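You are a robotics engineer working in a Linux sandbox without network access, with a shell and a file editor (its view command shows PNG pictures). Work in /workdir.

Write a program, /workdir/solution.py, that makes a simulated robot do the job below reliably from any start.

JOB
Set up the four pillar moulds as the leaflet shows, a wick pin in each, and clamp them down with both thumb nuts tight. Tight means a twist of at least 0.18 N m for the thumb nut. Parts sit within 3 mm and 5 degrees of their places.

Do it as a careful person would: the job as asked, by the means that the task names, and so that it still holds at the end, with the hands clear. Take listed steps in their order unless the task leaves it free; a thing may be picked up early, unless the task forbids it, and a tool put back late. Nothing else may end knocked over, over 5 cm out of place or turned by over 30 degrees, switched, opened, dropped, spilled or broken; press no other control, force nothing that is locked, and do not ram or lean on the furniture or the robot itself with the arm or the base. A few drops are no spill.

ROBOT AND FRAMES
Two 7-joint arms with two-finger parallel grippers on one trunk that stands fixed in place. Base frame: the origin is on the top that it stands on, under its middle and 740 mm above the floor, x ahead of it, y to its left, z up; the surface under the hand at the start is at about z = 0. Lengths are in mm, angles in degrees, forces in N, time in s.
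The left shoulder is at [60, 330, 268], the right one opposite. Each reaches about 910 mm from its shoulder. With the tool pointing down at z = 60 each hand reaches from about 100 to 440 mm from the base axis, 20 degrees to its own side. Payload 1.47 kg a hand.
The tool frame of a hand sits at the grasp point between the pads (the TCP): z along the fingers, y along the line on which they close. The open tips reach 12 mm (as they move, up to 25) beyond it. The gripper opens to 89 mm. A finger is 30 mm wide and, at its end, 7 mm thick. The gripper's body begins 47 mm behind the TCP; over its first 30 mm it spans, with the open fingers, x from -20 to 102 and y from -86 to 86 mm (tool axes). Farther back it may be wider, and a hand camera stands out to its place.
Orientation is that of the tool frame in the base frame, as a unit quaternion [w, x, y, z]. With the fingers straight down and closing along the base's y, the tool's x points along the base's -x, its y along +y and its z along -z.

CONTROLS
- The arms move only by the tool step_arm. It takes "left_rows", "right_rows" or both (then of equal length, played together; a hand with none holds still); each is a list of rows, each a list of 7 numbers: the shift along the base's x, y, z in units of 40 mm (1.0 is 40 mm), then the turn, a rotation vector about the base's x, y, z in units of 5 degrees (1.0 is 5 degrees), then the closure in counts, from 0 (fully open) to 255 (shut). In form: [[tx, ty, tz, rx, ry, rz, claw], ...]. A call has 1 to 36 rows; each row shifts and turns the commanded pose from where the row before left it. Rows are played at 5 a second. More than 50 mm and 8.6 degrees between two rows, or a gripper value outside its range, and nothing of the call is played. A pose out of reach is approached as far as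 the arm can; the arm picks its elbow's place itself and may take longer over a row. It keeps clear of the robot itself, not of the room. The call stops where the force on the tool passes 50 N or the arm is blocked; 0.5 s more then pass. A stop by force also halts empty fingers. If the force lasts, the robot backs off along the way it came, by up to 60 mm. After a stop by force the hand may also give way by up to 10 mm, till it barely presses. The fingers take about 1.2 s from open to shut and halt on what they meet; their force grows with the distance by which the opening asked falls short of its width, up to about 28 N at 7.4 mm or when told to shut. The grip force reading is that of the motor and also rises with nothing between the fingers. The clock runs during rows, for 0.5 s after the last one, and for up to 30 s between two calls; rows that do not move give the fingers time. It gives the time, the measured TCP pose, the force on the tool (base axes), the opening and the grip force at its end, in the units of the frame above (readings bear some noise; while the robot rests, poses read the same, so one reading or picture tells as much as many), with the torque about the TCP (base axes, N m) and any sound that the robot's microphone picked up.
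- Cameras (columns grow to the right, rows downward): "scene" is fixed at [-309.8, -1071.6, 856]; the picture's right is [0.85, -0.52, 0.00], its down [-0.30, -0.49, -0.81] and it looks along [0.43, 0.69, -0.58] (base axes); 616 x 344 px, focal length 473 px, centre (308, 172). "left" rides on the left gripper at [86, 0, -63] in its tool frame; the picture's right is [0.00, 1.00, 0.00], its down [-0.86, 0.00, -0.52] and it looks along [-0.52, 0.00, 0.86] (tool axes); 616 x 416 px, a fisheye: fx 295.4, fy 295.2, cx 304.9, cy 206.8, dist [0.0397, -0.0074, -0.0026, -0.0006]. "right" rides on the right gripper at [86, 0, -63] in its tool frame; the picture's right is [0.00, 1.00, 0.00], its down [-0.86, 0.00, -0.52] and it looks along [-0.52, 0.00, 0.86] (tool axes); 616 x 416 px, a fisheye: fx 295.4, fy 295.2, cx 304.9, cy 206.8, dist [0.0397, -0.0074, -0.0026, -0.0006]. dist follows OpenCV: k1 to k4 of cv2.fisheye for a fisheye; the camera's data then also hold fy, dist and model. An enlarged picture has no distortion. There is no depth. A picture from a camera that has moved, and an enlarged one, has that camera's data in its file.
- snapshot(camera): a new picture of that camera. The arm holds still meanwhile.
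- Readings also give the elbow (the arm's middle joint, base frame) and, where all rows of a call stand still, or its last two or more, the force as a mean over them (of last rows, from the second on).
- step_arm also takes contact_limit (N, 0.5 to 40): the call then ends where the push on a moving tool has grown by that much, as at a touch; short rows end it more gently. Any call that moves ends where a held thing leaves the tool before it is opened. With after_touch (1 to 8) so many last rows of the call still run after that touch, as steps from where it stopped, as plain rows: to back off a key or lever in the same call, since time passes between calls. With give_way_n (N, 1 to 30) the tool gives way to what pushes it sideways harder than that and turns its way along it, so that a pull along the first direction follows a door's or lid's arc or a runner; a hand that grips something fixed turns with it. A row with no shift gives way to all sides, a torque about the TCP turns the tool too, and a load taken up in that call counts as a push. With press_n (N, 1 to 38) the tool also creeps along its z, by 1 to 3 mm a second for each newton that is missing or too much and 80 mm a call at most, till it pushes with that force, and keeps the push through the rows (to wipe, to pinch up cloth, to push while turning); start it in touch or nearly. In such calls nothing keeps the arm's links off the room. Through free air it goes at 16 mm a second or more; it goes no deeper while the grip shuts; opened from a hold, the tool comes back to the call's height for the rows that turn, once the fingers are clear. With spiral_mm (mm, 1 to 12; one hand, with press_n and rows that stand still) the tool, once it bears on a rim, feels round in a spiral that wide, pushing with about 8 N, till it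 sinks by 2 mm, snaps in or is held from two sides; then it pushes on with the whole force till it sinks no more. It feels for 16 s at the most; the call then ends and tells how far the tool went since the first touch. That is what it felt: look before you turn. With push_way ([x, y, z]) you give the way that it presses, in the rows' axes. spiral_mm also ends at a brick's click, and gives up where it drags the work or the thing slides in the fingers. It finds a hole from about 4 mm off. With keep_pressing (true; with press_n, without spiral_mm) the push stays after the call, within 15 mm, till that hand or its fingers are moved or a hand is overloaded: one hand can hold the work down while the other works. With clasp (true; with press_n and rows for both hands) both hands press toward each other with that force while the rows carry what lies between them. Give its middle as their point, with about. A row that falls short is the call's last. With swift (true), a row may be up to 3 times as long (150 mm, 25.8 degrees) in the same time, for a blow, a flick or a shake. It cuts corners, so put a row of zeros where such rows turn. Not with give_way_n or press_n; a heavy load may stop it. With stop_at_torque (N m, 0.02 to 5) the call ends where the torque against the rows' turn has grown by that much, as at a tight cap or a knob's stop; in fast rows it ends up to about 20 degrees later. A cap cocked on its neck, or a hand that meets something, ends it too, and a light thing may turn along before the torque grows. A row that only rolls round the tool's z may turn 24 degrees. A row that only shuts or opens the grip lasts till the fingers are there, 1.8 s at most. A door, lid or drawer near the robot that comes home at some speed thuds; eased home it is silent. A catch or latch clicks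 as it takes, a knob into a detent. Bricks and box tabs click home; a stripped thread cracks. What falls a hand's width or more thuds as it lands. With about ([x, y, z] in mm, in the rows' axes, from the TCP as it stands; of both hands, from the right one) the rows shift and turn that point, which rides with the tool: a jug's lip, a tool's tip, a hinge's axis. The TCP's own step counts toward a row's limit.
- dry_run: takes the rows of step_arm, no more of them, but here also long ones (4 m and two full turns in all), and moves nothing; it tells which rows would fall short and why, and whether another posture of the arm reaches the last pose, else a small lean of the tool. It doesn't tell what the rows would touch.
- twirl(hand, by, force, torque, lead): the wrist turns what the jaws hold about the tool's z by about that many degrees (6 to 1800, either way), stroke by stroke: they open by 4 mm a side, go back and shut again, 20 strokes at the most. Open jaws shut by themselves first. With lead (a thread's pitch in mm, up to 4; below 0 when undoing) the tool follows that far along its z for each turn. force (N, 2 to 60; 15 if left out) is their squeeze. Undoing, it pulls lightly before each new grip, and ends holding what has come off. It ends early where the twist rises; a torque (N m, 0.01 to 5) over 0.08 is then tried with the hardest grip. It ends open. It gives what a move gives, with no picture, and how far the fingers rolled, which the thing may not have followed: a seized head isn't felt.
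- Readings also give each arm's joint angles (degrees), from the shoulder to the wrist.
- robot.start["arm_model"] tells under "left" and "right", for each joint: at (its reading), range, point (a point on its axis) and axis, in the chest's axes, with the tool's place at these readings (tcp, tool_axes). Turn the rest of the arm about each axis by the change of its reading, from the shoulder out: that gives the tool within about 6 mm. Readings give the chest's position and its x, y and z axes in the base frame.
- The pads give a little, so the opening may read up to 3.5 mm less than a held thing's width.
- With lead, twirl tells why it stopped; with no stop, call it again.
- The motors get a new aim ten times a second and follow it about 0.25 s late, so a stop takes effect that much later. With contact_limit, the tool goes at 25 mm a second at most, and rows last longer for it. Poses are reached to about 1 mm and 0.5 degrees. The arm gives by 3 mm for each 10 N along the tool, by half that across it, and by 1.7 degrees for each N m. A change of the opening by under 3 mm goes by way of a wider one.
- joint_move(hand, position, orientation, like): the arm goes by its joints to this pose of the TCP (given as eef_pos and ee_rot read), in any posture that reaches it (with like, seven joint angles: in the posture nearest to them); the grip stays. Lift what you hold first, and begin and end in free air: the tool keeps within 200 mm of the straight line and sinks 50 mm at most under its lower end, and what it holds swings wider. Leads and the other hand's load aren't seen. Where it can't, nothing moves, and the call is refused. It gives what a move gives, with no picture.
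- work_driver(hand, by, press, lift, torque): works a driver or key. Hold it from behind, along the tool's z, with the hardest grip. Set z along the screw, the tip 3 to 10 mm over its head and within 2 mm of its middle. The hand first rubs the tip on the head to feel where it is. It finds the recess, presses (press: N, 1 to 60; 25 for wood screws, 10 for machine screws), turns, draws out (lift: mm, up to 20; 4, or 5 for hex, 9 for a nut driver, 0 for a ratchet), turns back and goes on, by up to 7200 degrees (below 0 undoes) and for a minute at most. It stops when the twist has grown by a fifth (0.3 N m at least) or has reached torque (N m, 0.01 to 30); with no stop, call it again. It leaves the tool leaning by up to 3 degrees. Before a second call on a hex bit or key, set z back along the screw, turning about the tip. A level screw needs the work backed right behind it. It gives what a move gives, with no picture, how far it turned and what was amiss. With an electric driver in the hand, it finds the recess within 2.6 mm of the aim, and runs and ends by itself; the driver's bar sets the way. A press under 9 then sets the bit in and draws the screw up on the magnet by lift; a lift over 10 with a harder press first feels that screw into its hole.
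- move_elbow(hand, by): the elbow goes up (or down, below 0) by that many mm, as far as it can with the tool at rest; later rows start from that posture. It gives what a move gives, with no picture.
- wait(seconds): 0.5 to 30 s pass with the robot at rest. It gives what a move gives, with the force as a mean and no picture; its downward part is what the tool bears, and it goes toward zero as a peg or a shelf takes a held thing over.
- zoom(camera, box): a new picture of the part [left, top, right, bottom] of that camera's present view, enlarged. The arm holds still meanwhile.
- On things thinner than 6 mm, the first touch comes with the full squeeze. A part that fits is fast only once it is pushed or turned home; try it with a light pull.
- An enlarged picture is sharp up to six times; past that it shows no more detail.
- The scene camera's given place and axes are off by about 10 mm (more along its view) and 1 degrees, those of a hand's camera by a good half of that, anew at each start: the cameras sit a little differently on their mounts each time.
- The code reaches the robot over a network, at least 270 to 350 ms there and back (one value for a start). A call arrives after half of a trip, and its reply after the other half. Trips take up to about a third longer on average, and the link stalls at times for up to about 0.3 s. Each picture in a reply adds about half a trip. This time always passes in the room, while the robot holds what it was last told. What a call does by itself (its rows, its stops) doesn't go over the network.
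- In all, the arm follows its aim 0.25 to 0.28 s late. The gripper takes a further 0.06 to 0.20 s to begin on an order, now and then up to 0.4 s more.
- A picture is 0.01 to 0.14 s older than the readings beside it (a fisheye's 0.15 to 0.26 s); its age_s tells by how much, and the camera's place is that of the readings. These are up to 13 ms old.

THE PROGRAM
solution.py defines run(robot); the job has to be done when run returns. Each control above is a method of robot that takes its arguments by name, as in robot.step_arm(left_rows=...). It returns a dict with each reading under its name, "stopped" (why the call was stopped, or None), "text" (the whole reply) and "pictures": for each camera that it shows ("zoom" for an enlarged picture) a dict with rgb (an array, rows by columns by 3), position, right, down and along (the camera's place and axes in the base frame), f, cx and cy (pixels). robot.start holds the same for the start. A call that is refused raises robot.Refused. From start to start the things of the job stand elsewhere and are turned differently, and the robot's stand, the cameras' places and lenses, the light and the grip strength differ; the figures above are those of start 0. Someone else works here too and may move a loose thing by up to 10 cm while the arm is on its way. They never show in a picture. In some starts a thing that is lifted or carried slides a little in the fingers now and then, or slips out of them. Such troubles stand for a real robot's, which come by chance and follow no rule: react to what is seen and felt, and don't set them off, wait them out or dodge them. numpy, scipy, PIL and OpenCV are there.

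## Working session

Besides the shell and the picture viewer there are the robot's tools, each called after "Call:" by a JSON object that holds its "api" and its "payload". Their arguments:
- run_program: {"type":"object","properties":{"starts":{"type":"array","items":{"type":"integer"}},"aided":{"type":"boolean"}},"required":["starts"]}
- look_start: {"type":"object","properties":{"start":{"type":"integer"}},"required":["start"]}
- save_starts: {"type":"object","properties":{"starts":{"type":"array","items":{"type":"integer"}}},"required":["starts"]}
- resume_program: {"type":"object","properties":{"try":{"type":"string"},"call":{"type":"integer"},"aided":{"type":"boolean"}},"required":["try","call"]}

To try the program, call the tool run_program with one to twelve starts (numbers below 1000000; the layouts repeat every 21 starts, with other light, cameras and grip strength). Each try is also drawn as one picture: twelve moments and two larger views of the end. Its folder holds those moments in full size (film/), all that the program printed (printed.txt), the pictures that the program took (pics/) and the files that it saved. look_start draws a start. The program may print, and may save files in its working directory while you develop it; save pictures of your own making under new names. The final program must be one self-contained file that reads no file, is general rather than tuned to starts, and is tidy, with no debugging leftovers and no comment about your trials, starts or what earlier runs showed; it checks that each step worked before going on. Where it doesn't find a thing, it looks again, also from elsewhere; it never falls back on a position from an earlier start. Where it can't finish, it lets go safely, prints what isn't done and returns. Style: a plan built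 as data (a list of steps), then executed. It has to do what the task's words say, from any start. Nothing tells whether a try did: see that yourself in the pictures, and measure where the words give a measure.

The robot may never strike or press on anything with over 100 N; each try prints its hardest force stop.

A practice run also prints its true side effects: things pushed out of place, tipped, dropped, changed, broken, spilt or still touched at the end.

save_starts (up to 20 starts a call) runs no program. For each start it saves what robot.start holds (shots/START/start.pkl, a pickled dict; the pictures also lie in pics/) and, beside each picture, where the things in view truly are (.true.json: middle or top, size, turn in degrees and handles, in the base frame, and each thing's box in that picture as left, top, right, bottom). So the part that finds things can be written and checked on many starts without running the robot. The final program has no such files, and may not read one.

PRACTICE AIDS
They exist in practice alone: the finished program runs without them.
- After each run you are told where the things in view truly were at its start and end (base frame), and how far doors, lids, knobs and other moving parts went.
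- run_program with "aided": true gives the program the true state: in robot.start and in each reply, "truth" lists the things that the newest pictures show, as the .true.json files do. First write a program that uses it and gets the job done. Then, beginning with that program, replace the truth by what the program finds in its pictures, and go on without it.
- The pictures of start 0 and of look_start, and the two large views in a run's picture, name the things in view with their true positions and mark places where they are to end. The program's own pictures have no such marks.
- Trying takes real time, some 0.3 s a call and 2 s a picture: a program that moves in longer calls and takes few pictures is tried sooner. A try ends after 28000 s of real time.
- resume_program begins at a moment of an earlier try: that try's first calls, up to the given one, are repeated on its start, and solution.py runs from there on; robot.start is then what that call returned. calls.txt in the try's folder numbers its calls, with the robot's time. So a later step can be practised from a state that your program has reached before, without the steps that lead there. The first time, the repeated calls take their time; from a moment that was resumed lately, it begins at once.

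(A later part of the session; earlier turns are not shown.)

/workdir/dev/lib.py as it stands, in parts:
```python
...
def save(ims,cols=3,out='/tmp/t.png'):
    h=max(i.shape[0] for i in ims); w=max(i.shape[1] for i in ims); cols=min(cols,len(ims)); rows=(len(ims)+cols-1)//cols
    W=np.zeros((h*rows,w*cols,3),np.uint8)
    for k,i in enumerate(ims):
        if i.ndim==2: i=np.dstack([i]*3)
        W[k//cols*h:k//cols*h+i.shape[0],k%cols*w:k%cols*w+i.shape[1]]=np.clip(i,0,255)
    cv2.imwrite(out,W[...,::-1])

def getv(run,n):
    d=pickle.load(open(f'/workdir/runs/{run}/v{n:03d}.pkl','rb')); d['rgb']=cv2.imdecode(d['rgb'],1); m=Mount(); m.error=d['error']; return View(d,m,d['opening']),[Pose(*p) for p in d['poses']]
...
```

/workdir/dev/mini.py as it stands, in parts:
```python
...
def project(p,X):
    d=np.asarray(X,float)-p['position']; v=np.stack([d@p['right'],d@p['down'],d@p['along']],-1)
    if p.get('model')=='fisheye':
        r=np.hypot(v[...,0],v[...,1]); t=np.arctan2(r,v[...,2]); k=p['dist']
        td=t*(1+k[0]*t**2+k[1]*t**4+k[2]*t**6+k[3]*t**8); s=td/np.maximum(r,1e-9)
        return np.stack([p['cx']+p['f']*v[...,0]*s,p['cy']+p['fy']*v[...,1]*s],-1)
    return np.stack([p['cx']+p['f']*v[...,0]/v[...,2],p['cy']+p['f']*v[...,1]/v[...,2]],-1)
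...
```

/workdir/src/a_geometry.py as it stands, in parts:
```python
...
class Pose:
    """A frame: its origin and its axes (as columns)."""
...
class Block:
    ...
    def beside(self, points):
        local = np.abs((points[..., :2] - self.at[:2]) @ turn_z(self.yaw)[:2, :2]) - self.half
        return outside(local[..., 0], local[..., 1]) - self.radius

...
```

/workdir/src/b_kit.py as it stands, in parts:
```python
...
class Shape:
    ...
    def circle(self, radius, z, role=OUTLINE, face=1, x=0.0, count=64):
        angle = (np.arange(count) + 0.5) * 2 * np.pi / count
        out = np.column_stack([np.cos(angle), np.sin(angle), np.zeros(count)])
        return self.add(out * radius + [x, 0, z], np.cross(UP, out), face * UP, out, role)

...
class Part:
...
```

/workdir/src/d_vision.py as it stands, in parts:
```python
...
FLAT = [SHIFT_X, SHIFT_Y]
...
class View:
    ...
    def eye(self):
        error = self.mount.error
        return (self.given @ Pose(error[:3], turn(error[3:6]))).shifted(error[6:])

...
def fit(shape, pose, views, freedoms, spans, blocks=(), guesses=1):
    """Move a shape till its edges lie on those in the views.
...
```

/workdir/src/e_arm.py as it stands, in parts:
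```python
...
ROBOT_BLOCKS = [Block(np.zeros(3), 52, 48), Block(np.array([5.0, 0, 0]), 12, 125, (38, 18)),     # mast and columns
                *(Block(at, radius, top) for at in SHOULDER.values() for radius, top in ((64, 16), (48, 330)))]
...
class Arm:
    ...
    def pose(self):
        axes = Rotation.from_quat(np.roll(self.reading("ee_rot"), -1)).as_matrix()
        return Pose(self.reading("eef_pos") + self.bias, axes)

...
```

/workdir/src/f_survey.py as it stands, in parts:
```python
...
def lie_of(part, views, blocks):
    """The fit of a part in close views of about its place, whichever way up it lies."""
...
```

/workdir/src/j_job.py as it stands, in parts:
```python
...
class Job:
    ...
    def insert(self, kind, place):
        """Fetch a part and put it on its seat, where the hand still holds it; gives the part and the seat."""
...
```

View /tmp/t.png

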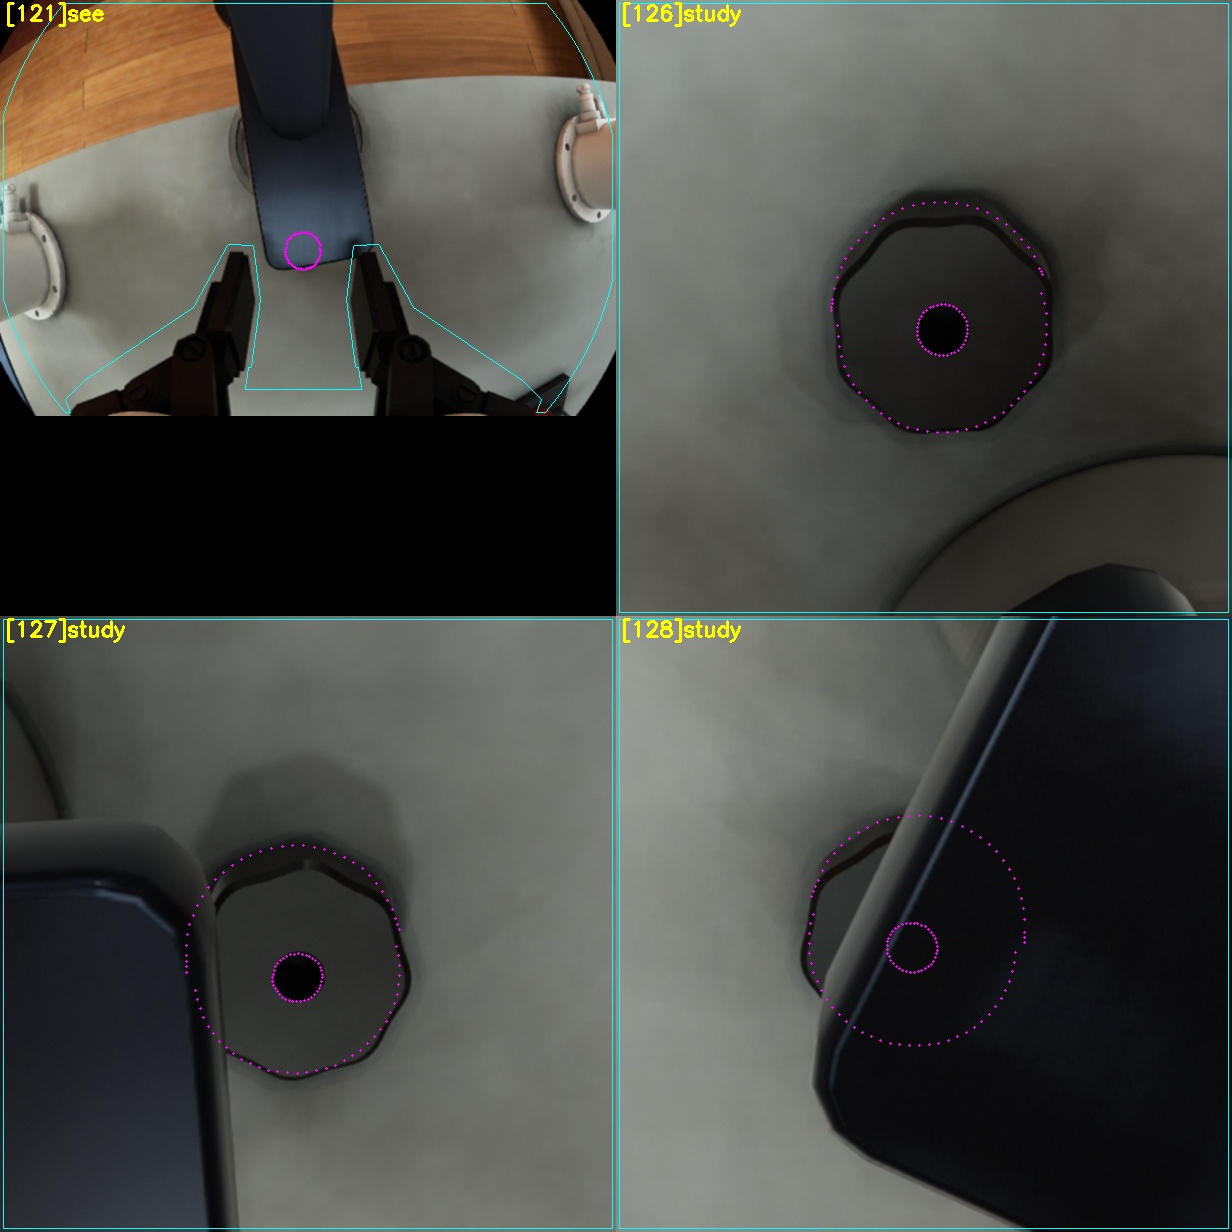

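```bash
cd /workdir; cat src/d_vision.py; sed -n 1,247p src/b_kit.py
```

```text
# ------------------------------------------------- pictures and edge fitting

CHANNELS = {"red": (0.45, -0.55, -0.55), "yellow": (0.15, 0.15, -1.0), "green": (-0.9, 0.5, -0.25),
            "blue": (-0.75, -0.35, 0.45), "light": (0.33, 0.34, 0.33)}
SHIFT_X, SHIFT_Y, SHIFT_Z, TURN_X, TURN_Y, TURN_Z = np.eye(6)
FLAT = [SHIFT_X, SHIFT_Y]


class Mount:
    """What is learnt about a hand's camera: how it sits (shift and turn), and its arm's offset."""

    def __init__(self):
        self.error = np.zeros(9)


class View:
    """A picture of a hand camera, with its place and the pixels that the fingers hide."""

    def __init__(self, picture, mount, opening=FULL_OPENING):
        self.mount = mount
        self.rgb = picture["rgb"]
        axes = np.column_stack([picture[name] for name in ("right", "down", "along")])
        self.given = Pose(picture["position"], Rotation.from_matrix(axes).as_matrix())
        self.focal = np.array([picture["f"], picture.get("fy", picture["f"])])
        self.centre = np.array([picture["cx"], picture["cy"]])
        self.distortion = picture.get("dist") if picture.get("model") == "fisheye" else None
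        self.opening = opening
        self.open_pixels = self.mask_hand()

    @property
    def eye(self):
        error = self.mount.error
        return (self.given @ Pose(error[:3], turn(error[3:6]))).shifted(error[6:])

    @property
    def tool(self):
        return (self.given @ CAMERA_ON_TOOL.inverse()).shifted(self.mount.error[6:])

    def project(self, points):
        eye = self.eye
        local = (points - eye.at) @ eye.axes
        if self.distortion is None:
            return self.centre + self.focal * local[..., :2] / np.maximum(local[..., 2:], 1e-3)
        radius = np.hypot(local[..., :1], local[..., 1:2]) + 1e-9
        angle = np.arctan2(radius, local[..., 2:])
        bent = angle * np.polyval([*self.distortion[::-1], 1], np.minimum(angle, 1.3) ** 2)
        return self.centre + self.focal * local[..., :2] * bent / radius

    def frame_mask(self):
        rows, columns = self.rgb.shape[:2]
        mask = np.zeros((rows, columns), np.uint8)
        mask[3:-3, 3:-3] = 1
        if self.distortion is not None:
            v, u = np.mgrid[:rows, :columns]
            mask[np.hypot(u - self.centre[0], v - self.centre[1]) > 1.07 * self.focal[0]] = 0
        return mask

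    def mask_hand(self):
        return self.blank(self.frame_mask(), finger_hulls(self.opening) + [PALM_HULL], self.tool)

    def blank(self, mask, hulls, pose, margin=1.2):
        for hull in hulls:
            grown = hull + margin * np.sign(hull - hull.mean(axis=0))
            pixels = np.clip(self.project(pose.apply(grown)), -5000, 5000).astype(np.int32)
            cv2.fillConvexPoly(mask, cv2.convexHull(pixels), 0)
        return mask

    def without(self, parts):
        """The same view with these parts blanked from it."""
        view = copy(self)
        view.open_pixels = self.open_pixels.copy()
        for part in parts:
            view.blank(view.open_pixels, part.hulls(), part.pose, 3)
        return view

    def sample(self, image, pixels, smooth=True):
        flat = np.clip(pixels, -9, 2000).astype(np.float32).reshape(len(pixels), -1, 2)
        values = cv2.remap(image, flat, None, cv2.INTER_LINEAR if smooth else cv2.INTER_NEAREST)
        return values.reshape(pixels.shape[:-1] + image.shape[2:])

    def shows(self, pixels):
        return self.sample(self.open_pixels, pixels, smooth=False) > 0


def hidden_by(blocks, eye, points):
    """Which points lie behind one of the blocks."""
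    hidden = np.zeros(len(points), bool)
    ray = eye - points
    for block in blocks:
        below_top = (block.top - points[:, 2]) / np.maximum(ray[:, 2], 1e-3)
        nearest = np.sum((block.at - points)[:, :2] * ray[:, :2], axis=1) / (np.sum(ray[:, :2] ** 2, axis=1) + 1e-9)
        for share in (np.minimum(nearest, below_top), below_top):
            hidden |= (below_top > 0.005) & (block.beside(points + np.clip(share, 0.005, 1)[:, None] * ray) < 0)
    return hidden


class Scan:
    """The edge strength along short lines across a shape's edges, as one view shows them."""

    def __init__(self, view, shape, pose, reach, blocks=()):
        self.view, eye = view, view.eye
        points, tangents, outward, signs = shape.seen_from(
            pose.inverse().apply(eye.at), np.linalg.norm(eye.at - pose.at) < 0.45 * view.focal[0])
        world = pose.apply(points)
        pixels = view.project(world)
        keep = view.shows(pixels) & ~hidden_by(blocks, eye.at, world) if len(points) else np.zeros(0, bool)
        self.count = int(keep.sum())
        self.share = self.count / max(len(points), 1)
        if self.count < 8:
            self.count = 0
            return
        self.points, world, self.pixels, signs = points[keep], world[keep], pixels[keep], signs[keep]
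        along = unit(view.project(world + 0.1 * tangents[keep] @ pose.axes.T) - self.pixels)
        across = along[:, ::-1] * [1, -1]
        out = view.project(world + 0.1 * outward[keep] @ pose.axes.T) - self.pixels
        self.across = across * np.where(np.sum(across * out, axis=1) < 0, -1, 1)[:, None]
        self.scale = float(np.median(np.linalg.norm(world - eye.at, axis=1)) / view.focal[0])    # mm a pixel
        steps = int(2 * reach / self.scale) + 8
        self.offsets = np.arange(-steps, steps + 1) * 0.5
        lines = self.pixels[:, None] + self.offsets[:, None] * self.across[:, None]
        width = np.clip(0.5 / self.scale, 0.7, 2.5)
        rgb = np.mean([view.sample(view.rgb, lines + side * width * along[:, None]) for side in (-1, 0, 1)], axis=0)
        blur = np.clip(0.35 / self.scale, 1.3, 3.0)
        slope = ndimage.gaussian_filter1d(rgb, blur, axis=1, order=1, mode="nearest") * blur
        if shape.channel == "grey":
            strength = np.sqrt(np.mean(slope ** 2, axis=2))
        else:
            slope = slope @ CHANNELS[shape.channel]
            strength = np.where(signs[:, None] == 0, np.abs(slope), np.maximum(-signs[:, None] * slope, 0))
        self.strength = strength / (0.012 * (rgb.mean(axis=(1, 2))[:, None] + 40)) * view.shows(lines)

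    def misfit(self, pose, found):
        """Distances (mm) from the shape's edges at this pose to the found ones."""
        moved = self.view.project(pose.apply(self.points)) - self.pixels
        return (np.sum(moved * self.across, axis=1) - found) * self.scale

    def gradient(self, pose, freedoms):
        return np.column_stack([self.misfit(pose.nudged(0.1 * freedom), 0) / 0.1 for freedom in freedoms])

    def votes(self, shifts, coarseness):
        """Summed support for each row of edge shifts (mm)."""
        support = self.strength / (self.strength + 2.5)
        support = ndimage.maximum_filter1d(support, 1 + 2 * int(coarseness / self.scale), axis=1)
        column = np.rint(2 * shifts / self.scale).astype(int) + len(self.offsets) // 2
        return support[np.arange(self.count), np.clip(column, 0, len(self.offsets) - 1)].sum(axis=1)

    def peaks(self, spread):
        """Offset (pixels) and weight of the clearest edge near each point."""
        middle = self.strength[:, 1:-1]
        is_peak = (middle >= self.strength[:, :-2]) & (middle > self.strength[:, 2:])
        nearness = np.exp(-0.5 * (self.offsets[1:-1] / max(spread / self.scale, 1.2)) ** 2)
        best = np.argmax(is_peak * np.sqrt(middle) * nearness, axis=1) + 1
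        left, top, right = (self.strength[np.arange(self.count), best + k] for k in (-1, 0, 1))
        found = self.offsets[best] + 0.25 * np.clip((right - left) / np.maximum(2 * top - left - right, 1e-6), -1, 1)
        return found, np.clip(top - 0.7, 0, 1) * is_peak[np.arange(self.count), best - 1]


@dataclass
class Fit:
    pose: Pose
    quality: float = 0.0     # share of the edges in view that were found where they belong
    points: int = 0
    scans: tuple = ()

    @property
    def share(self):
        """How much of the shape was in sight in the best of the views."""
        return max((scan.share for scan in self.scans), default=0.0)


def fit(shape, pose, views, freedoms, spans, blocks=(), guesses=1):
    """Move a shape till its edges lie on those in the views.

    `freedoms` are the ways in which it may move (rows for Pose.nudged) and `spans` how far it
    is searched along each; a span of 0 leaves that freedom to the final, local adjustment.
    With several `guesses`, that many rough matches and the given pose are followed up.
    """
    freedoms, spans = np.array(freedoms, float), np.array(spans, float)
    size = np.abs(shape.samples[:, 0]).max()
    lever = np.linalg.norm(freedoms[:, :3], axis=1) + np.radians(np.linalg.norm(freedoms[:, 3:], axis=1)) * size

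    def scans_at(reach):
        return [scan for scan in (Scan(view, shape, pose, reach, blocks) for view in views) if scan.count]

    if (spans * lever).max() > 0.6:
        scans = scans_at(np.linalg.norm(spans * lever))
        if not scans:
            return Fit(pose)
        cells = 8 if np.count_nonzero(spans) < 4 else 4
        grid = np.stack(np.meshgrid(*[np.linspace(-span, span, 2 * cells + 1 if span else 1) for span in spans]), -1)
        grid = grid.reshape(-1, len(spans))
        coarseness = (spans * lever).max() / cells
        votes = sum(scan.votes(grid @ scan.gradient(pose, freedoms).T, coarseness) for scan in scans)
        votes = votes - 1e-3 * np.abs(grid).sum(axis=1)
        fits = [fit(shape, pose, views, freedoms, spans * 0, blocks)] if guesses > 1 else []
        for _ in range(guesses):
            best = grid[np.argmax(votes)]
            votes[np.all(np.abs(grid - best) <= 0.3 * spans, axis=1)] = 0
            fits.append(fit(shape, pose.nudged(best @ freedoms), views, freedoms, spans * 0.25, blocks))
        return max(fits, key=lambda found: found.quality - 0.01 * np.linalg.norm(found.pose.at - pose.at))
    for spread in (0.7, 0.5, 0.35, 0.25):
        scans = scans_at(1.5)
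        if not scans:
            return Fit(pose)
        found = [scan.peaks(spread) for scan in scans]
        gradient = np.vstack([scan.gradient(pose, freedoms) for scan in scans])
        gap = np.concatenate([offset * scan.scale for scan, (offset, _) in zip(scans, found)])
        blur = np.concatenate([np.full(scan.count, max(spread, 0.6 * scan.scale)) for scan in scans])
        clarity = np.concatenate([weight for _, weight in found])
        change = np.zeros(len(freedoms))
        for _ in range(4):
            weight = clarity / (blur ** 2 + (gap - gradient @ change) ** 2) ** 2 * blur ** 2
            change = np.linalg.solve(gradient.T * weight @ gradient + 0.3 * np.diag(lever ** 2), gradient.T * weight @ gap)
        pose = pose.nudged(change @ freedoms)
    close = np.abs(gap - gradient @ change) < np.maximum(0.5, 1.7 * blur)
    return Fit(pose, float(np.mean(clarity * close)), len(gap), scans)


def calibrate(mounts, sightings):
    """Adjust the camera mounts and the places of upright parts together.

    `sightings` pairs each part with the scans in which it was found.
    """
    rows = [(index, scan, *scan.peaks(max(0.5, 1.2 * scan.scale)))
            for index, (_, scans) in enumerate(sightings) for scan in scans]
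    prior = np.tile([4, 4, 8, 0.6, 0.6, 0.6, 0.5, 0.5, 0.5], len(mounts))
    starts = [part.pose for part, _ in sightings]

    def unpack(values):
        for mount, error in zip(mounts, values[:len(prior)].reshape(-1, 9)):
            mount.error = error.copy()
        return [start.shifted([*shift, 0]) for start, shift in zip(starts, values[len(prior):].reshape(-1, 2))]

    def misfit(values):
        poses = unpack(values)
        gaps = [scan.misfit(poses[index], found) * clarity / (0.25 + 0.4 * scan.scale)
                for index, scan, found, clarity in rows]
        gaps = np.concatenate(gaps)
        return np.concatenate([0.3 * np.sign(gaps) * np.sqrt(np.log1p(gaps ** 2)), values[:len(prior)] / prior,
                               values[len(prior):] / 20])

    first = np.concatenate([mount.error for mount in mounts] + [np.zeros(2 * len(sightings))])
    solution = least_squares(lambda step: misfit(first + step - 1), np.ones(len(first)), diff_step=1e-3, max_nfev=8)
    for (part, _), pose in zip(sightings, unpack(first + solution.x - 1)):
        part.pose = pose


# ------------------------------------------------------------------- the kit

COLOURS = ("red", "yellow", "green", "blue")
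RINGS = ("foot", "cap")
RING_RADIUS = dict(zip(COLOURS, (29.0, 26.0, 23.0, 20.0)))
TUBE_RADIUS = dict(zip(COLOURS, (24.0, 21.0, 18.0, 15.0)))
RECESS_AT = dict(zip(COLOURS, (-100.0, -26.0, 42.0, 104.0)))   # along the plate
HEIGHT = {"foot": 20.0, "pin": 100.0, "tube": 90.0, "cap": 14.0, "bar": 14.0, "nut": 16.8, "plate": 16.0}
PLATE_HALF = (165.0, 45.0)
BAR_HALF = (162.0, 8.0)
STUD_AT, STUD_RADIUS, STUD_TOP = 150.0, 3.0, 140.0
RECESS_PLAY = 0.9
PIN_RADIUS, DISC_RADIUS, DISC_HEIGHT = 2.45, 11.0, 4.0
TUBE_WALL = 2.7
HOLE_RADIUS, CHAMFER = 4.3, 0.25
NUT_RADIUS, BOSS_RADIUS, BOSS_HEIGHT, PITCH = 14.6, 7.8, 7.3, 1.0
LEAFLET_HALF, LEAFLET_LENGTH, LEAFLET_LEAN = 210.0, 297.0, 28.3
LEAFLET_DEPTH = 195.0    # its stand reaches back to the wall
SEAT_Z = {"foot": 10.0, "pin": 15.0, "tube": 20.0, "cap": 102.0, "bar": 116.0, "nut": 136.2}     # underside, in place
ENTRY_Z = {"foot": 16.0, "pin": 20.0, "tube": 30.0, "cap": 111.0, "bar": 140.0, "nut": 140.0}   # where it begins to fit
CLAMPED_Z = 130.0        # the underside of a nut that is screwed down
GRIP_Z = {"foot": 8.0, "pin": 55.0, "tube": 62.0, "cap": 2.5, "bar": 2.5, "nut": 5.0}            # finger tips, on the part


OUTLINE, CREASE, DETAIL = range(3)     # an edge counts in the outline only, wherever it shows, or only from close by


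class Shape:
    """The edges of a part in its own frame, whose origin is the middle of its underside.

    An edge is a row of points, each with its tangent and the normals of the two
    faces that meet there.  `channel` and `sign` tell how the outline stands out.
    """

    def __init__(self, channel="grey", sign=0):
        self.channel, self.sign = channel, sign
        self.samples = np.zeros((0, 4, 3))
        self.roles = np.zeros(0, int)
        self.walls = []

    def add(self, points, tangents, face_a, face_b, role):
        rows = np.stack(np.broadcast_arrays(points, tangents, face_a, face_b), axis=1)
        self.samples = np.concatenate([self.samples, rows])
        self.roles = np.concatenate([self.roles, np.full(len(rows), role)])
        return self

    def circle(self, radius, z, role=OUTLINE, face=1, x=0.0, count=64):
        angle = (np.arange(count) + 0.5) * 2 * np.pi / count
        out = np.column_stack([np.cos(angle), np.sin(angle), np.zeros(count)])
        return self.add(out * radius + [x, 0, z], np.cross(UP, out), face * UP, out, role)

    def hole(self, radius, z, role=CREASE, face=1, x=0.0, count=48):
        self.circle(radius, z, role, face, x, count).samples[-count:, 3] = face * UP
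        return self

    def wall(self, radius, low, high, count=10, taper=0.0):
        heights = np.linspace(low, high, count + 2)[1:-1]
        self.walls.append((radius - taper * (heights - low), heights, taper))
        return self

    def cylinder(self, radius, low, high):
        return self.circle(radius, high, DETAIL).circle(radius, low, face=-1).wall(radius, low, high, 3)

    def box(self, half_x, half_y, height, spacing, role):
        half, eye = np.array([half_x, half_y, height / 2]), np.eye(3)
        for along in range(3):
            a, b = (along + 1) % 3, (along + 2) % 3
            count = max(4, int(2 * half[along] / spacing))
            row = np.outer(np.linspace(-1, 1, count + 2)[1:-1] * half[along], eye[along]) + UP * height / 2
            for face_a in (eye[a], -eye[a]):
                for face_b in (eye[b], -eye[b]):
                    self.add(row + (face_a + face_b) * half, eye[along], face_a, face_b, role)
        return self

    def seen_from(self, eye, close):
        """Points, tangents, outward directions and contrast signs of the edges that show."""
        points, tangents, face_a, face_b = self.samples.transpose(1, 0, 2)
        front_a, front_b = (np.sum((eye - points) * face, axis=1) > 0 for face in (face_a, face_b))
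        outline = front_a != front_b
        shown = outline | front_a & ((self.roles == CREASE) | (self.roles == DETAIL) & close)
        rows = [(points[shown], tangents[shown], (face_a + face_b)[shown], self.sign * outline[shown])]
        distance = np.hypot(*eye[:2])
        for radii, heights, taper in self.walls:
            cosine = (radii[0] - taper * (eye[2] - heights[0])) / max(distance, 1e-6)
            for side in (-1, 1) if abs(cosine) < 0.77 else ():
                angle = np.arctan2(eye[1], eye[0]) + side * np.arccos(cosine)
                out = np.tile([np.cos(angle), np.sin(angle), 0], (len(heights), 1))
                rows.append((out * radii[:, None] + np.outer(heights, UP), UP - taper * out,
                             out, np.full(len(heights), self.sign)))
        return [np.concatenate(column) for column in zip(*rows)]


def disc_shape():
    return (Shape().circle(DISC_RADIUS - 0.3, DISC_HEIGHT - 0.2, DETAIL, count=40)
            .circle(DISC_RADIUS - 0.1, 0.5, face=-1, count=40))


@lru_cache
def shape_of(kind, colour=None, sunk=False):
    height = HEIGHT[kind]
    if kind in RINGS:
        radius = RING_RADIUS[colour]
        shape = Shape(colour, 1).cylinder(radius - 0.15, 5.0 if sunk else 1.3 if kind == "foot" else 0.3, height - 0.3)
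        if kind == "foot":
            return shape.hole(radius - 3.15, height, DETAIL)
        return (shape.hole(radius - 7.05, height, DETAIL).hole(radius - 3.2, 0, DETAIL, face=-1)
                .hole(7.5, height, DETAIL, count=20).hole(3.15, height, DETAIL, count=20))
    if kind == "tube":
        radius = TUBE_RADIUS[colour]
        return (Shape().circle(radius - 0.3, height, CREASE, count=48).hole(radius - TUBE_WALL, height, count=64)
                .circle(radius, 0, face=-1, count=48).hole(radius - TUBE_WALL, 0, face=-1).wall(radius, 0, height, count=14))
    if kind == "pin":
        return (disc_shape().wall(PIN_RADIUS, DISC_HEIGHT, height - 6, count=18)
                .wall(PIN_RADIUS, height - 5, height, count=10, taper=0.36).circle(0.7, height, count=24))
    if kind == "nut":
        return (Shape("light", -1).circle(NUT_RADIUS - 1, height).circle(NUT_RADIUS, BOSS_HEIGHT, face=-1)
                .wall(NUT_RADIUS, BOSS_HEIGHT, height - 1, 3).hole(3.3, height, DETAIL, count=40)
                .hole(BOSS_RADIUS, 0, DETAIL, face=-1, count=24).hole(3.3, 0, DETAIL, face=-1, count=24))
    if kind == "bar":
        shape = Shape().box(BAR_HALF[0] - CHAMFER, BAR_HALF[1] - CHAMFER, height, 6, DETAIL)
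        for x in (-STUD_AT, STUD_AT):
            shape.hole(HOLE_RADIUS, height, x=x, count=16).hole(HOLE_RADIUS, 0, x=x, count=16, face=-1)
        return shape
    shape = Shape("light", -1).box(*PLATE_HALF, height, 6, OUTLINE)
    for colour in COLOURS:
        shape.hole(RING_RADIUS[colour] + RECESS_PLAY, height, x=RECESS_AT[colour])
    return shape


def leaflet_shape():
    up, front, side = turn_y(LEAFLET_LEAN) @ UP, turn_y(LEAFLET_LEAN) @ [-1, 0, 0], np.array([0.0, 1, 0])
    shape, share = Shape(), np.linspace(0, 1, 30)[:, None]
    for end in (-1, 1):
        shape.add(end * LEAFLET_HALF * side + share * LEAFLET_LENGTH * up, up, front, end * side, CREASE)
        shape.add((2 * share - 1) * LEAFLET_HALF * side + (end > 0) * LEAFLET_LENGTH * up, side, front, end * up, CREASE)
    return shape


LEAFLET_SHAPE = leaflet_shape()
PLATE_OUTLINE = Shape("light", -1).box(*PLATE_HALF, HEIGHT["plate"], 6, OUTLINE)
HELD_PIN_SHAPE = disc_shape().wall(PIN_RADIUS, 12, 45, count=5)
STUD_SHAPE = Shape().hole(2.0, 0, count=24).circle(STUD_RADIUS, -1.5, count=24).wall(STUD_RADIUS, -24, -2)


@dataclass(eq=False)
class Part:
    kind: str
    colour: str = None       # for a tube: the colour of the foot that it fits
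    pose: Pose = None

    def __str__(self):
        return f"{self.colour} {self.kind}" if self.colour else self.kind

    @property
    def shape(self):
        in_recess = self.kind == "foot" and self.pose is not None and abs(self.pose.at[2] - SEAT_Z["foot"]) < 3
        return shape_of(self.kind, self.colour, in_recess)

    @property
    def height(self):
        return HEIGHT[self.kind]

    @property
    def radius(self):
        if self.kind in RINGS:
            return RING_RADIUS[self.colour]
        if self.kind == "tube":
            return TUBE_RADIUS[self.colour]
        return {"pin": PIN_RADIUS, "nut": NUT_RADIUS, "bar": BAR_HALF[1], "plate": PLATE_HALF[1]}[self.kind]

    @property
    def width(self):
        """The width at which the fingers hold it."""
        return self.height if self.kind == "bar" and not self.upright else 2 * self.radius

    @property
    def upright(self):
        return self.pose.lean < 20

    @property
    def middle(self):
        return self.middle_at(self.pose)

    @property
    def top(self):
        return self.outline(self.pose)[:, 2].max()

    def middle_at(self, pose):
        return pose.apply(UP * self.height / 2)

    def centred(self, frame, axes):
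        """Its pose when its middle is at a frame's origin and it has these axes in that frame."""
        return frame @ Pose(0 * UP, axes) @ Pose(-UP * self.height / 2)

    def outline(self, pose):
        """Its corner points, were it at this pose."""
        return pose.apply(np.concatenate(self.hulls()))

    def flipped(self, pose):
        """The pose in which it takes up the same room, end for end."""
        return pose @ Pose(UP * self.height, turn_y(180))

    def blocks(self):
        """The room that it takes up."""
        at, yaw = self.pose.at, self.pose.yaw
        if self.kind == "plate":
            return [Block(at, 0, self.height, PLATE_HALF, yaw)] \
                + [Block(self.pose.apply([x, 0, 0]), STUD_RADIUS, STUD_TOP) for x in (-STUD_AT, STUD_AT)]
        top = self.top
        if self.kind == "bar":
            return [Block(self.middle, 0, top, BAR_HALF, yaw)]
        axis = self.pose.axes[:, 2]
        rounding = self.radius * abs(axis[2])
        body = Block(self.middle, rounding, top, (np.hypot(*axis[:2]) * self.height / 2, self.radius - rounding), heading(axis))
        return [body, Block(at, DISC_RADIUS, at[2] + (DISC_HEIGHT if self.upright else DISC_RADIUS))] if self.kind == "pin" else [body]

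    def distance(self, pose, points):
        """How far these points are from the round part, were it at this pose."""
        x, y, z = pose.inverse().apply(points).T
        return outside(np.hypot(x, y) - self.radius, np.abs(z - self.height / 2) - self.height / 2).min()

    def hold_in(self, tool):
        """Its pose in a tool that grips it; a tube's top is the end nearer to the hand."""
        hold = tool.inverse() @ self.pose
        hold = self.flipped(hold) if self.kind == "tube" and hold.lean < 90 else hold
        return hold.shifted(-self.middle_at(hold) * [0, 1, 0])

    def overlaps(self, pose):
        """Whether something else at this pose would stand where this part does."""
        return min(block.beside(pose.at) for block in self.blocks()) < 6

    def coincides(self, other):
        """Whether a like part is in the same place."""
        return self.kind == other.kind and np.linalg.norm(self.middle - other.middle) < 8

    def hulls(self):
        """Corner points of its convex pieces, in its own frame."""
        rim = self.shape.samples[:, 0]
        if self.kind == "plate":
            stud = STUD_SHAPE.samples[:, 0] * [1, 1, 0]
            return [rim] + [np.concatenate([stud + [x, 0, z] for z in (0, STUD_TOP)]) for x in (-STUD_AT, STUD_AT)]
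        if self.kind == "pin":
            disc = rim[rim[:, 2] < 10]
            return [disc, np.concatenate([disc * [0.25, 0.25, 0] + UP * z for z in (0, self.height)])]
        return [rim]
```

```bash
cd /workdir; cat > /tmp/a.py <<'E'
import sys; sys.path.insert(0,'dev')
exec(open('dev/lib.py').read())
nut=Part('nut',None,Pose([78.8,-9.9,0]))
ims=[]
for n in (121,126,127,128):
    v,P=getv('026_start91',n)
    print(n,v.eye.at)
    for B in ([],ROBOT_BLOCKS):
        f=fit(nut.shape,nut.pose,[v],FLAT,[5,5],B); print('  ',f.pose.at,round(f.quality,2),round(f.share,2))
    b=ROBOT_BLOCKS[1]
    im=v.rgb.copy()
    g=np.stack(np.meshgrid(np.arange(-60,80,1.),np.arange(-50,50,1.),[b.top]),-1).reshape(-1,3)
    g=g[np.abs(b.beside(g))<.6]
    for u,w in v.project(g): cv2.circle(im,(int(u),int(w)),1,(255,255,0),-1)
    ims.append(im)
save(ims,2)
V=[getv('026_start91',n)[0] for n in (126,127,128)]
f=lie_of(nut,V,ROBOT_BLOCKS); print(f.pose.at,f.quality,f.share)
E
python3 /tmp/a.py; sed -n '/class Block/,/^def /p' src/a_geometry.py
```

```text
121 [ 40.05  -4.28 246.07]
   [ 80.73 -12.56   0.  ] 0.13 1.0
   [ 80.73 -12.56   0.  ] 0.17 0.79
126 [136.47 -44.94 232.23]
   [ 79.61 -11.06   0.  ] 0.62 1.0
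   [ 79.61 -11.06   0.  ] 0.62 1.0
127 [ 79.9   58.51 233.65]
   [ 79.91 -10.66   0.  ] 0.55 1.0
   [ 79.91 -10.66   0.  ] 0.55 1.0
128 [ 19.79 -43.22 233.56]
   [ 81.55 -10.05   0.  ] 0.27 1.0
   [ 81.72 -10.06   0.  ] 0.46 0.54
[77.42 -8.68 -0.14] 0.6067545223411016 1.0
class Block:
    """A solid from the table up to `top`, on a rectangle that is rounded out by `radius`."""
    at: np.ndarray
    radius: float
    top: float
    half: tuple = (0, 0)
    yaw: float = 0.0

    def beside(self, points):
        local = np.abs((points[..., :2] - self.at[:2]) @ turn_z(self.yaw)[:2, :2]) - self.half
        return outside(local[..., 0], local[..., 1]) - self.radius

    def distance(self, points):
        return outside(self.beside(points), points[..., 2] - self.top)

    def is_under(self, point):
        """Whether it is a round thing in the same stack as a point."""
        return apart(self.at, point) < 5 and max(self.half) < 10


def cheapest_path(costs, first, last):
```

```bash
cd /workdir; grep -n "STEP screw on" runs/026_start106/log.txt; awk '/STEP screw on the nut at the red/{p=1} p' runs/026_start106/log.txt | cut -c1-200 | head -90
```

```text
242:STEP screw on the nut at the red end call 574 t=1041
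355:STEP screw on the nut at the red end call 863 t=1630
STEP screw on the nut at the red end call 574 t=1041
== nut left 0.25 -90.0 0.0 1050.1 [  6.  24. -10. 102.   5.  55.  83.] 
see nut [-0.62  0.65  0.  ] 0.87 [108]
see nut [-0.61  0.55  0.  ] 0.86 [109]
grip 28.8 25.7 [-0.42  0.62 -1.08] [ 0.2 -0.4 -0.1] 
hold [ 0.91 -0.42 -0.79] [ 0.   -0.12  0.  ] 0.83 0.95 [110]
seat [ 0.06 -0.47  0.  ] 0.98 44 [111]
ready [-0.08  0.73  0.7 ] [-0.04  0.14  0.12] 
touch [0.32 0.43 3.8 ] [-1.5 -0.4  0.9] 
press 3.4 [-2.3  4.6  6.6] 
hold [ 1.49 -0.04 -0.22] [0.   5.21 0.  ] 0.85 0.85 [112]
seat [-6.58 -5.84  0.  ] 0.59 50 [113]
short [409.32 251.96 194.2 ] [404.67 248.6  188.22] [ 18.2 -20.3  -8.1 143.2   3.   56.2  93. ] w: [54.4, -304.8, 564.7] left joints allow a turn about the tool's z of: [320.0, -90.0] chest position: 
TROUBLE the left arm did not get through (None) 
stopped stopped in row 11 (left hand): the force on the tool passed its limit at 73 N (the readings are from after the stop); the commanded pose is now the measured one None 
short [367.02 324.96 157.1 ] [239.96 149.14  93.25] [ 16.5 -31.  -20.2 157.3  -4.3  49.7  57.1] ]] stops so far: 1, the hardest at 73 N stopped in row 11 (left hand): the force on the tool passed its 
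TROUBLE the left arm did not get through (stopped in row 11 (left hand): the force on the tool passed its limit at 73 N (the readings are from after the stop); the commanded pose is now the measured o
stopped stopped in row 11 (left hand): the force on the tool passed its limit at 50 N (the readings are from after the stop); the commanded pose is now the measured one None 
short [294.42 276.86 155.  ] [239.96 149.14  93.25] [ 27.8 -45.5 -20.3 164.8 -10.   60.4  28.4] ]] stops so far: 2, the hardest at 73 N stopped in row 11 (left hand): the force on the tool passed its 
TROUBLE the left arm did not get through (stopped in row 11 (left hand): the force on the tool passed its limit at 50 N (the readings are from after the stop); the commanded pose is now the measured o
stopped stopped in row 13 (left hand): the force on the tool passed its limit at 50 N (the readings are from after the stop); the commanded pose is now the measured one None 
short [248.62 182.16 142.4 ] [239.96 149.14  93.25] [ 51.3 -39.9 -13.3 164.2 -10.3  59.5   1.7] ]] stops so far: 3, the hardest at 73 N stopped in row 13 (left hand): the force on the tool passed its 
TROUBLE the left arm did not get through (stopped in row 13 (left hand): the force on the tool passed its limit at 50 N (the readings are from after the stop); the commanded pose is now the measured o
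stopped stopped in row 9 (left hand): the force on the tool passed its limit at 50 N (the readings are from after the stop); the commanded pose is now the measured one None 
short [244.42 147.86 143.2 ] [239.96 149.14  93.25] [ 56.8 -33.9 -11.4 160.7  -8.8  57.6  -6.8] 0]] stops so far: 4, the hardest at 73 N stopped in row 9 (left hand): the force on the tool passed its 
TROUBLE the left arm did not get through (stopped in row 9 (left hand): the force on the tool passed its limit at 50 N (the readings are from after the stop); the commanded pose is now the measured on
station left [114]
station left [115]
station left [116]
station right [117]
plate [324.42  48.25   0.  ] -52.08 0.06 0.73 428 208.32 
again ['nut'] 
elbow 87.67 -0.4 [ 37.9 -46.4   6.5 163.4   5.3  62.7  -4.7] None 
study nut [237.89 143.24  13.87] -26.84 86.45 0.93 0.14 [118]
study nut [237.89 143.24  13.87] -26.84 86.45 0.93 0.14 [119]
study nut [237.89 143.24  13.87] -26.84 86.45 0.93 0.14 [120]
likely nut [486.84  18.26   8.4 ] 0.0 0.42 1.0 
likely nut [228.95 179.26  24.4 ] 0.0 0.39 1.0 
likely nut [486.74 213.74   8.4 ] 0.0 0.36 1.0 
likely nut [241.65 159.3   24.4 ] 0.0 0.44 0.64 
likely nut [491.12  33.55   8.4 ] 0.0 0.28 1.0 
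likely nut [56.45 29.5   8.4 ] 0.0 0.27 1.0 
study nut [489.85   5.94  17.43] 92.02 88.84 0.51 1.0 [121]
study nut [489.85   5.94  17.43] 92.02 88.84 0.51 1.0 [122]
study nut [489.85   5.94  17.43] 92.02 88.84 0.51 1.0 [123]
study nut [238.34 168.95  17.04] 123.65 89.27 0.54 0.78 [124]
study nut [238.34 168.95  17.04] 123.65 89.27 0.54 0.78 [125]
study nut [238.34 168.95  17.04] 123.65 89.27 0.54 0.78 [126]
study nut [488.72 205.25  10.65] 90.05 74.69 0.51 1.0 [127]
study nut [488.72 205.25  10.65] 90.05 74.69 0.51 1.0 [128]
study nut [488.72 205.25  10.65] 90.05 74.69 0.51 1.0 [129]
dry 24 left hand would fall short: row 7, 8, 9, 10, 11, 12, 13, 14, 15, 16, 17, 18, 19, 20, 21 (row 7: the arm would meet the robot's body; short by 2.0 mm and 6.0 degrees; another posture of the arm 
dry 24 left hand would fall short: row 5, 6, 7, 8, 9, 10, 11, 12, 13, 14, 15, 16, 17, 18, 19, 20, 21 (row 5: the arm would meet the robot's body; short by 2.0 mm and 6.0 degrees; another posture of th
elbow 140.92 9.95 [ 66.5 -31.9  25.6 152.5  15.6  57.6 109.5] None 
study nut [55.02 28.77 14.58] 0.04 6.11 0.07 1.0 [130]
study nut [55.02 28.77 14.58] 0.04 6.11 0.07 1.0 [131]
study nut [55.02 28.77 14.58] 0.04 6.11 0.07 1.0 [132]
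station left [133]
elbow 280.84 3.2 [ -89.8  -41.2  -10.1  136.6   12.2   91.7 -112.4] None 
station left [134]
station left [135]
station left [136]
park ('left', array([-75.1, -32. ,  62. , 119.5,  23.9,  58.9,  13.2])) 
elbow 119.22 4.24 [ 32.5 -53.5   7.9 145.3 -12.5  81.9  73.7] None 
station left [137]
station left [138]
station left [139]
station left [140]
station right [141]
station right [142]
station right [143]
station right [144]
station right [145]
station right [146]
station right [147]
station right [148]
plate [324.59  48.03   0.  ] -52.05 0.76 0.76 707 0.32 
again ['nut'] 
likely nut [487.21  16.51   8.4 ] 0.0 0.38 1.0 
likely nut [486.5  213.01   8.4 ] 0.0 0.38 1.0 
likely nut [491.57  33.51   8.4 ] 0.0 0.3 1.0 
likely nut [241.27 158.66  24.4 ] 0.0 0.42 0.64 
likely nut [420.55 -61.41  24.4 ] 0.0 0.25 1.0 
elbow 84.86 5.56 [ 27.9 -50.1  14.2 162.4  11.9  66.9 -10.6] None 
study nut [241.49 156.17  33.95] -10.07 103.45 0.45 0.67 [149]
study nut [241.49 156.17  33.95] -10.07 103.45 0.45 0.67 [150]
study nut [241.49 156.17  33.95] -10.07 103.45 0.45 0.67 [151]
study nut [421.11 -64.63  17.1 ] 120.69 91.65 0.51 0.75 [152]
study nut [421.11 -64.63  17.1 ] 120.69 91.65 0.51 0.75 [153]
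study nut [421.11 -64.63  17.1 ] 120.69 91.65 0.51 0.75 [154]
```

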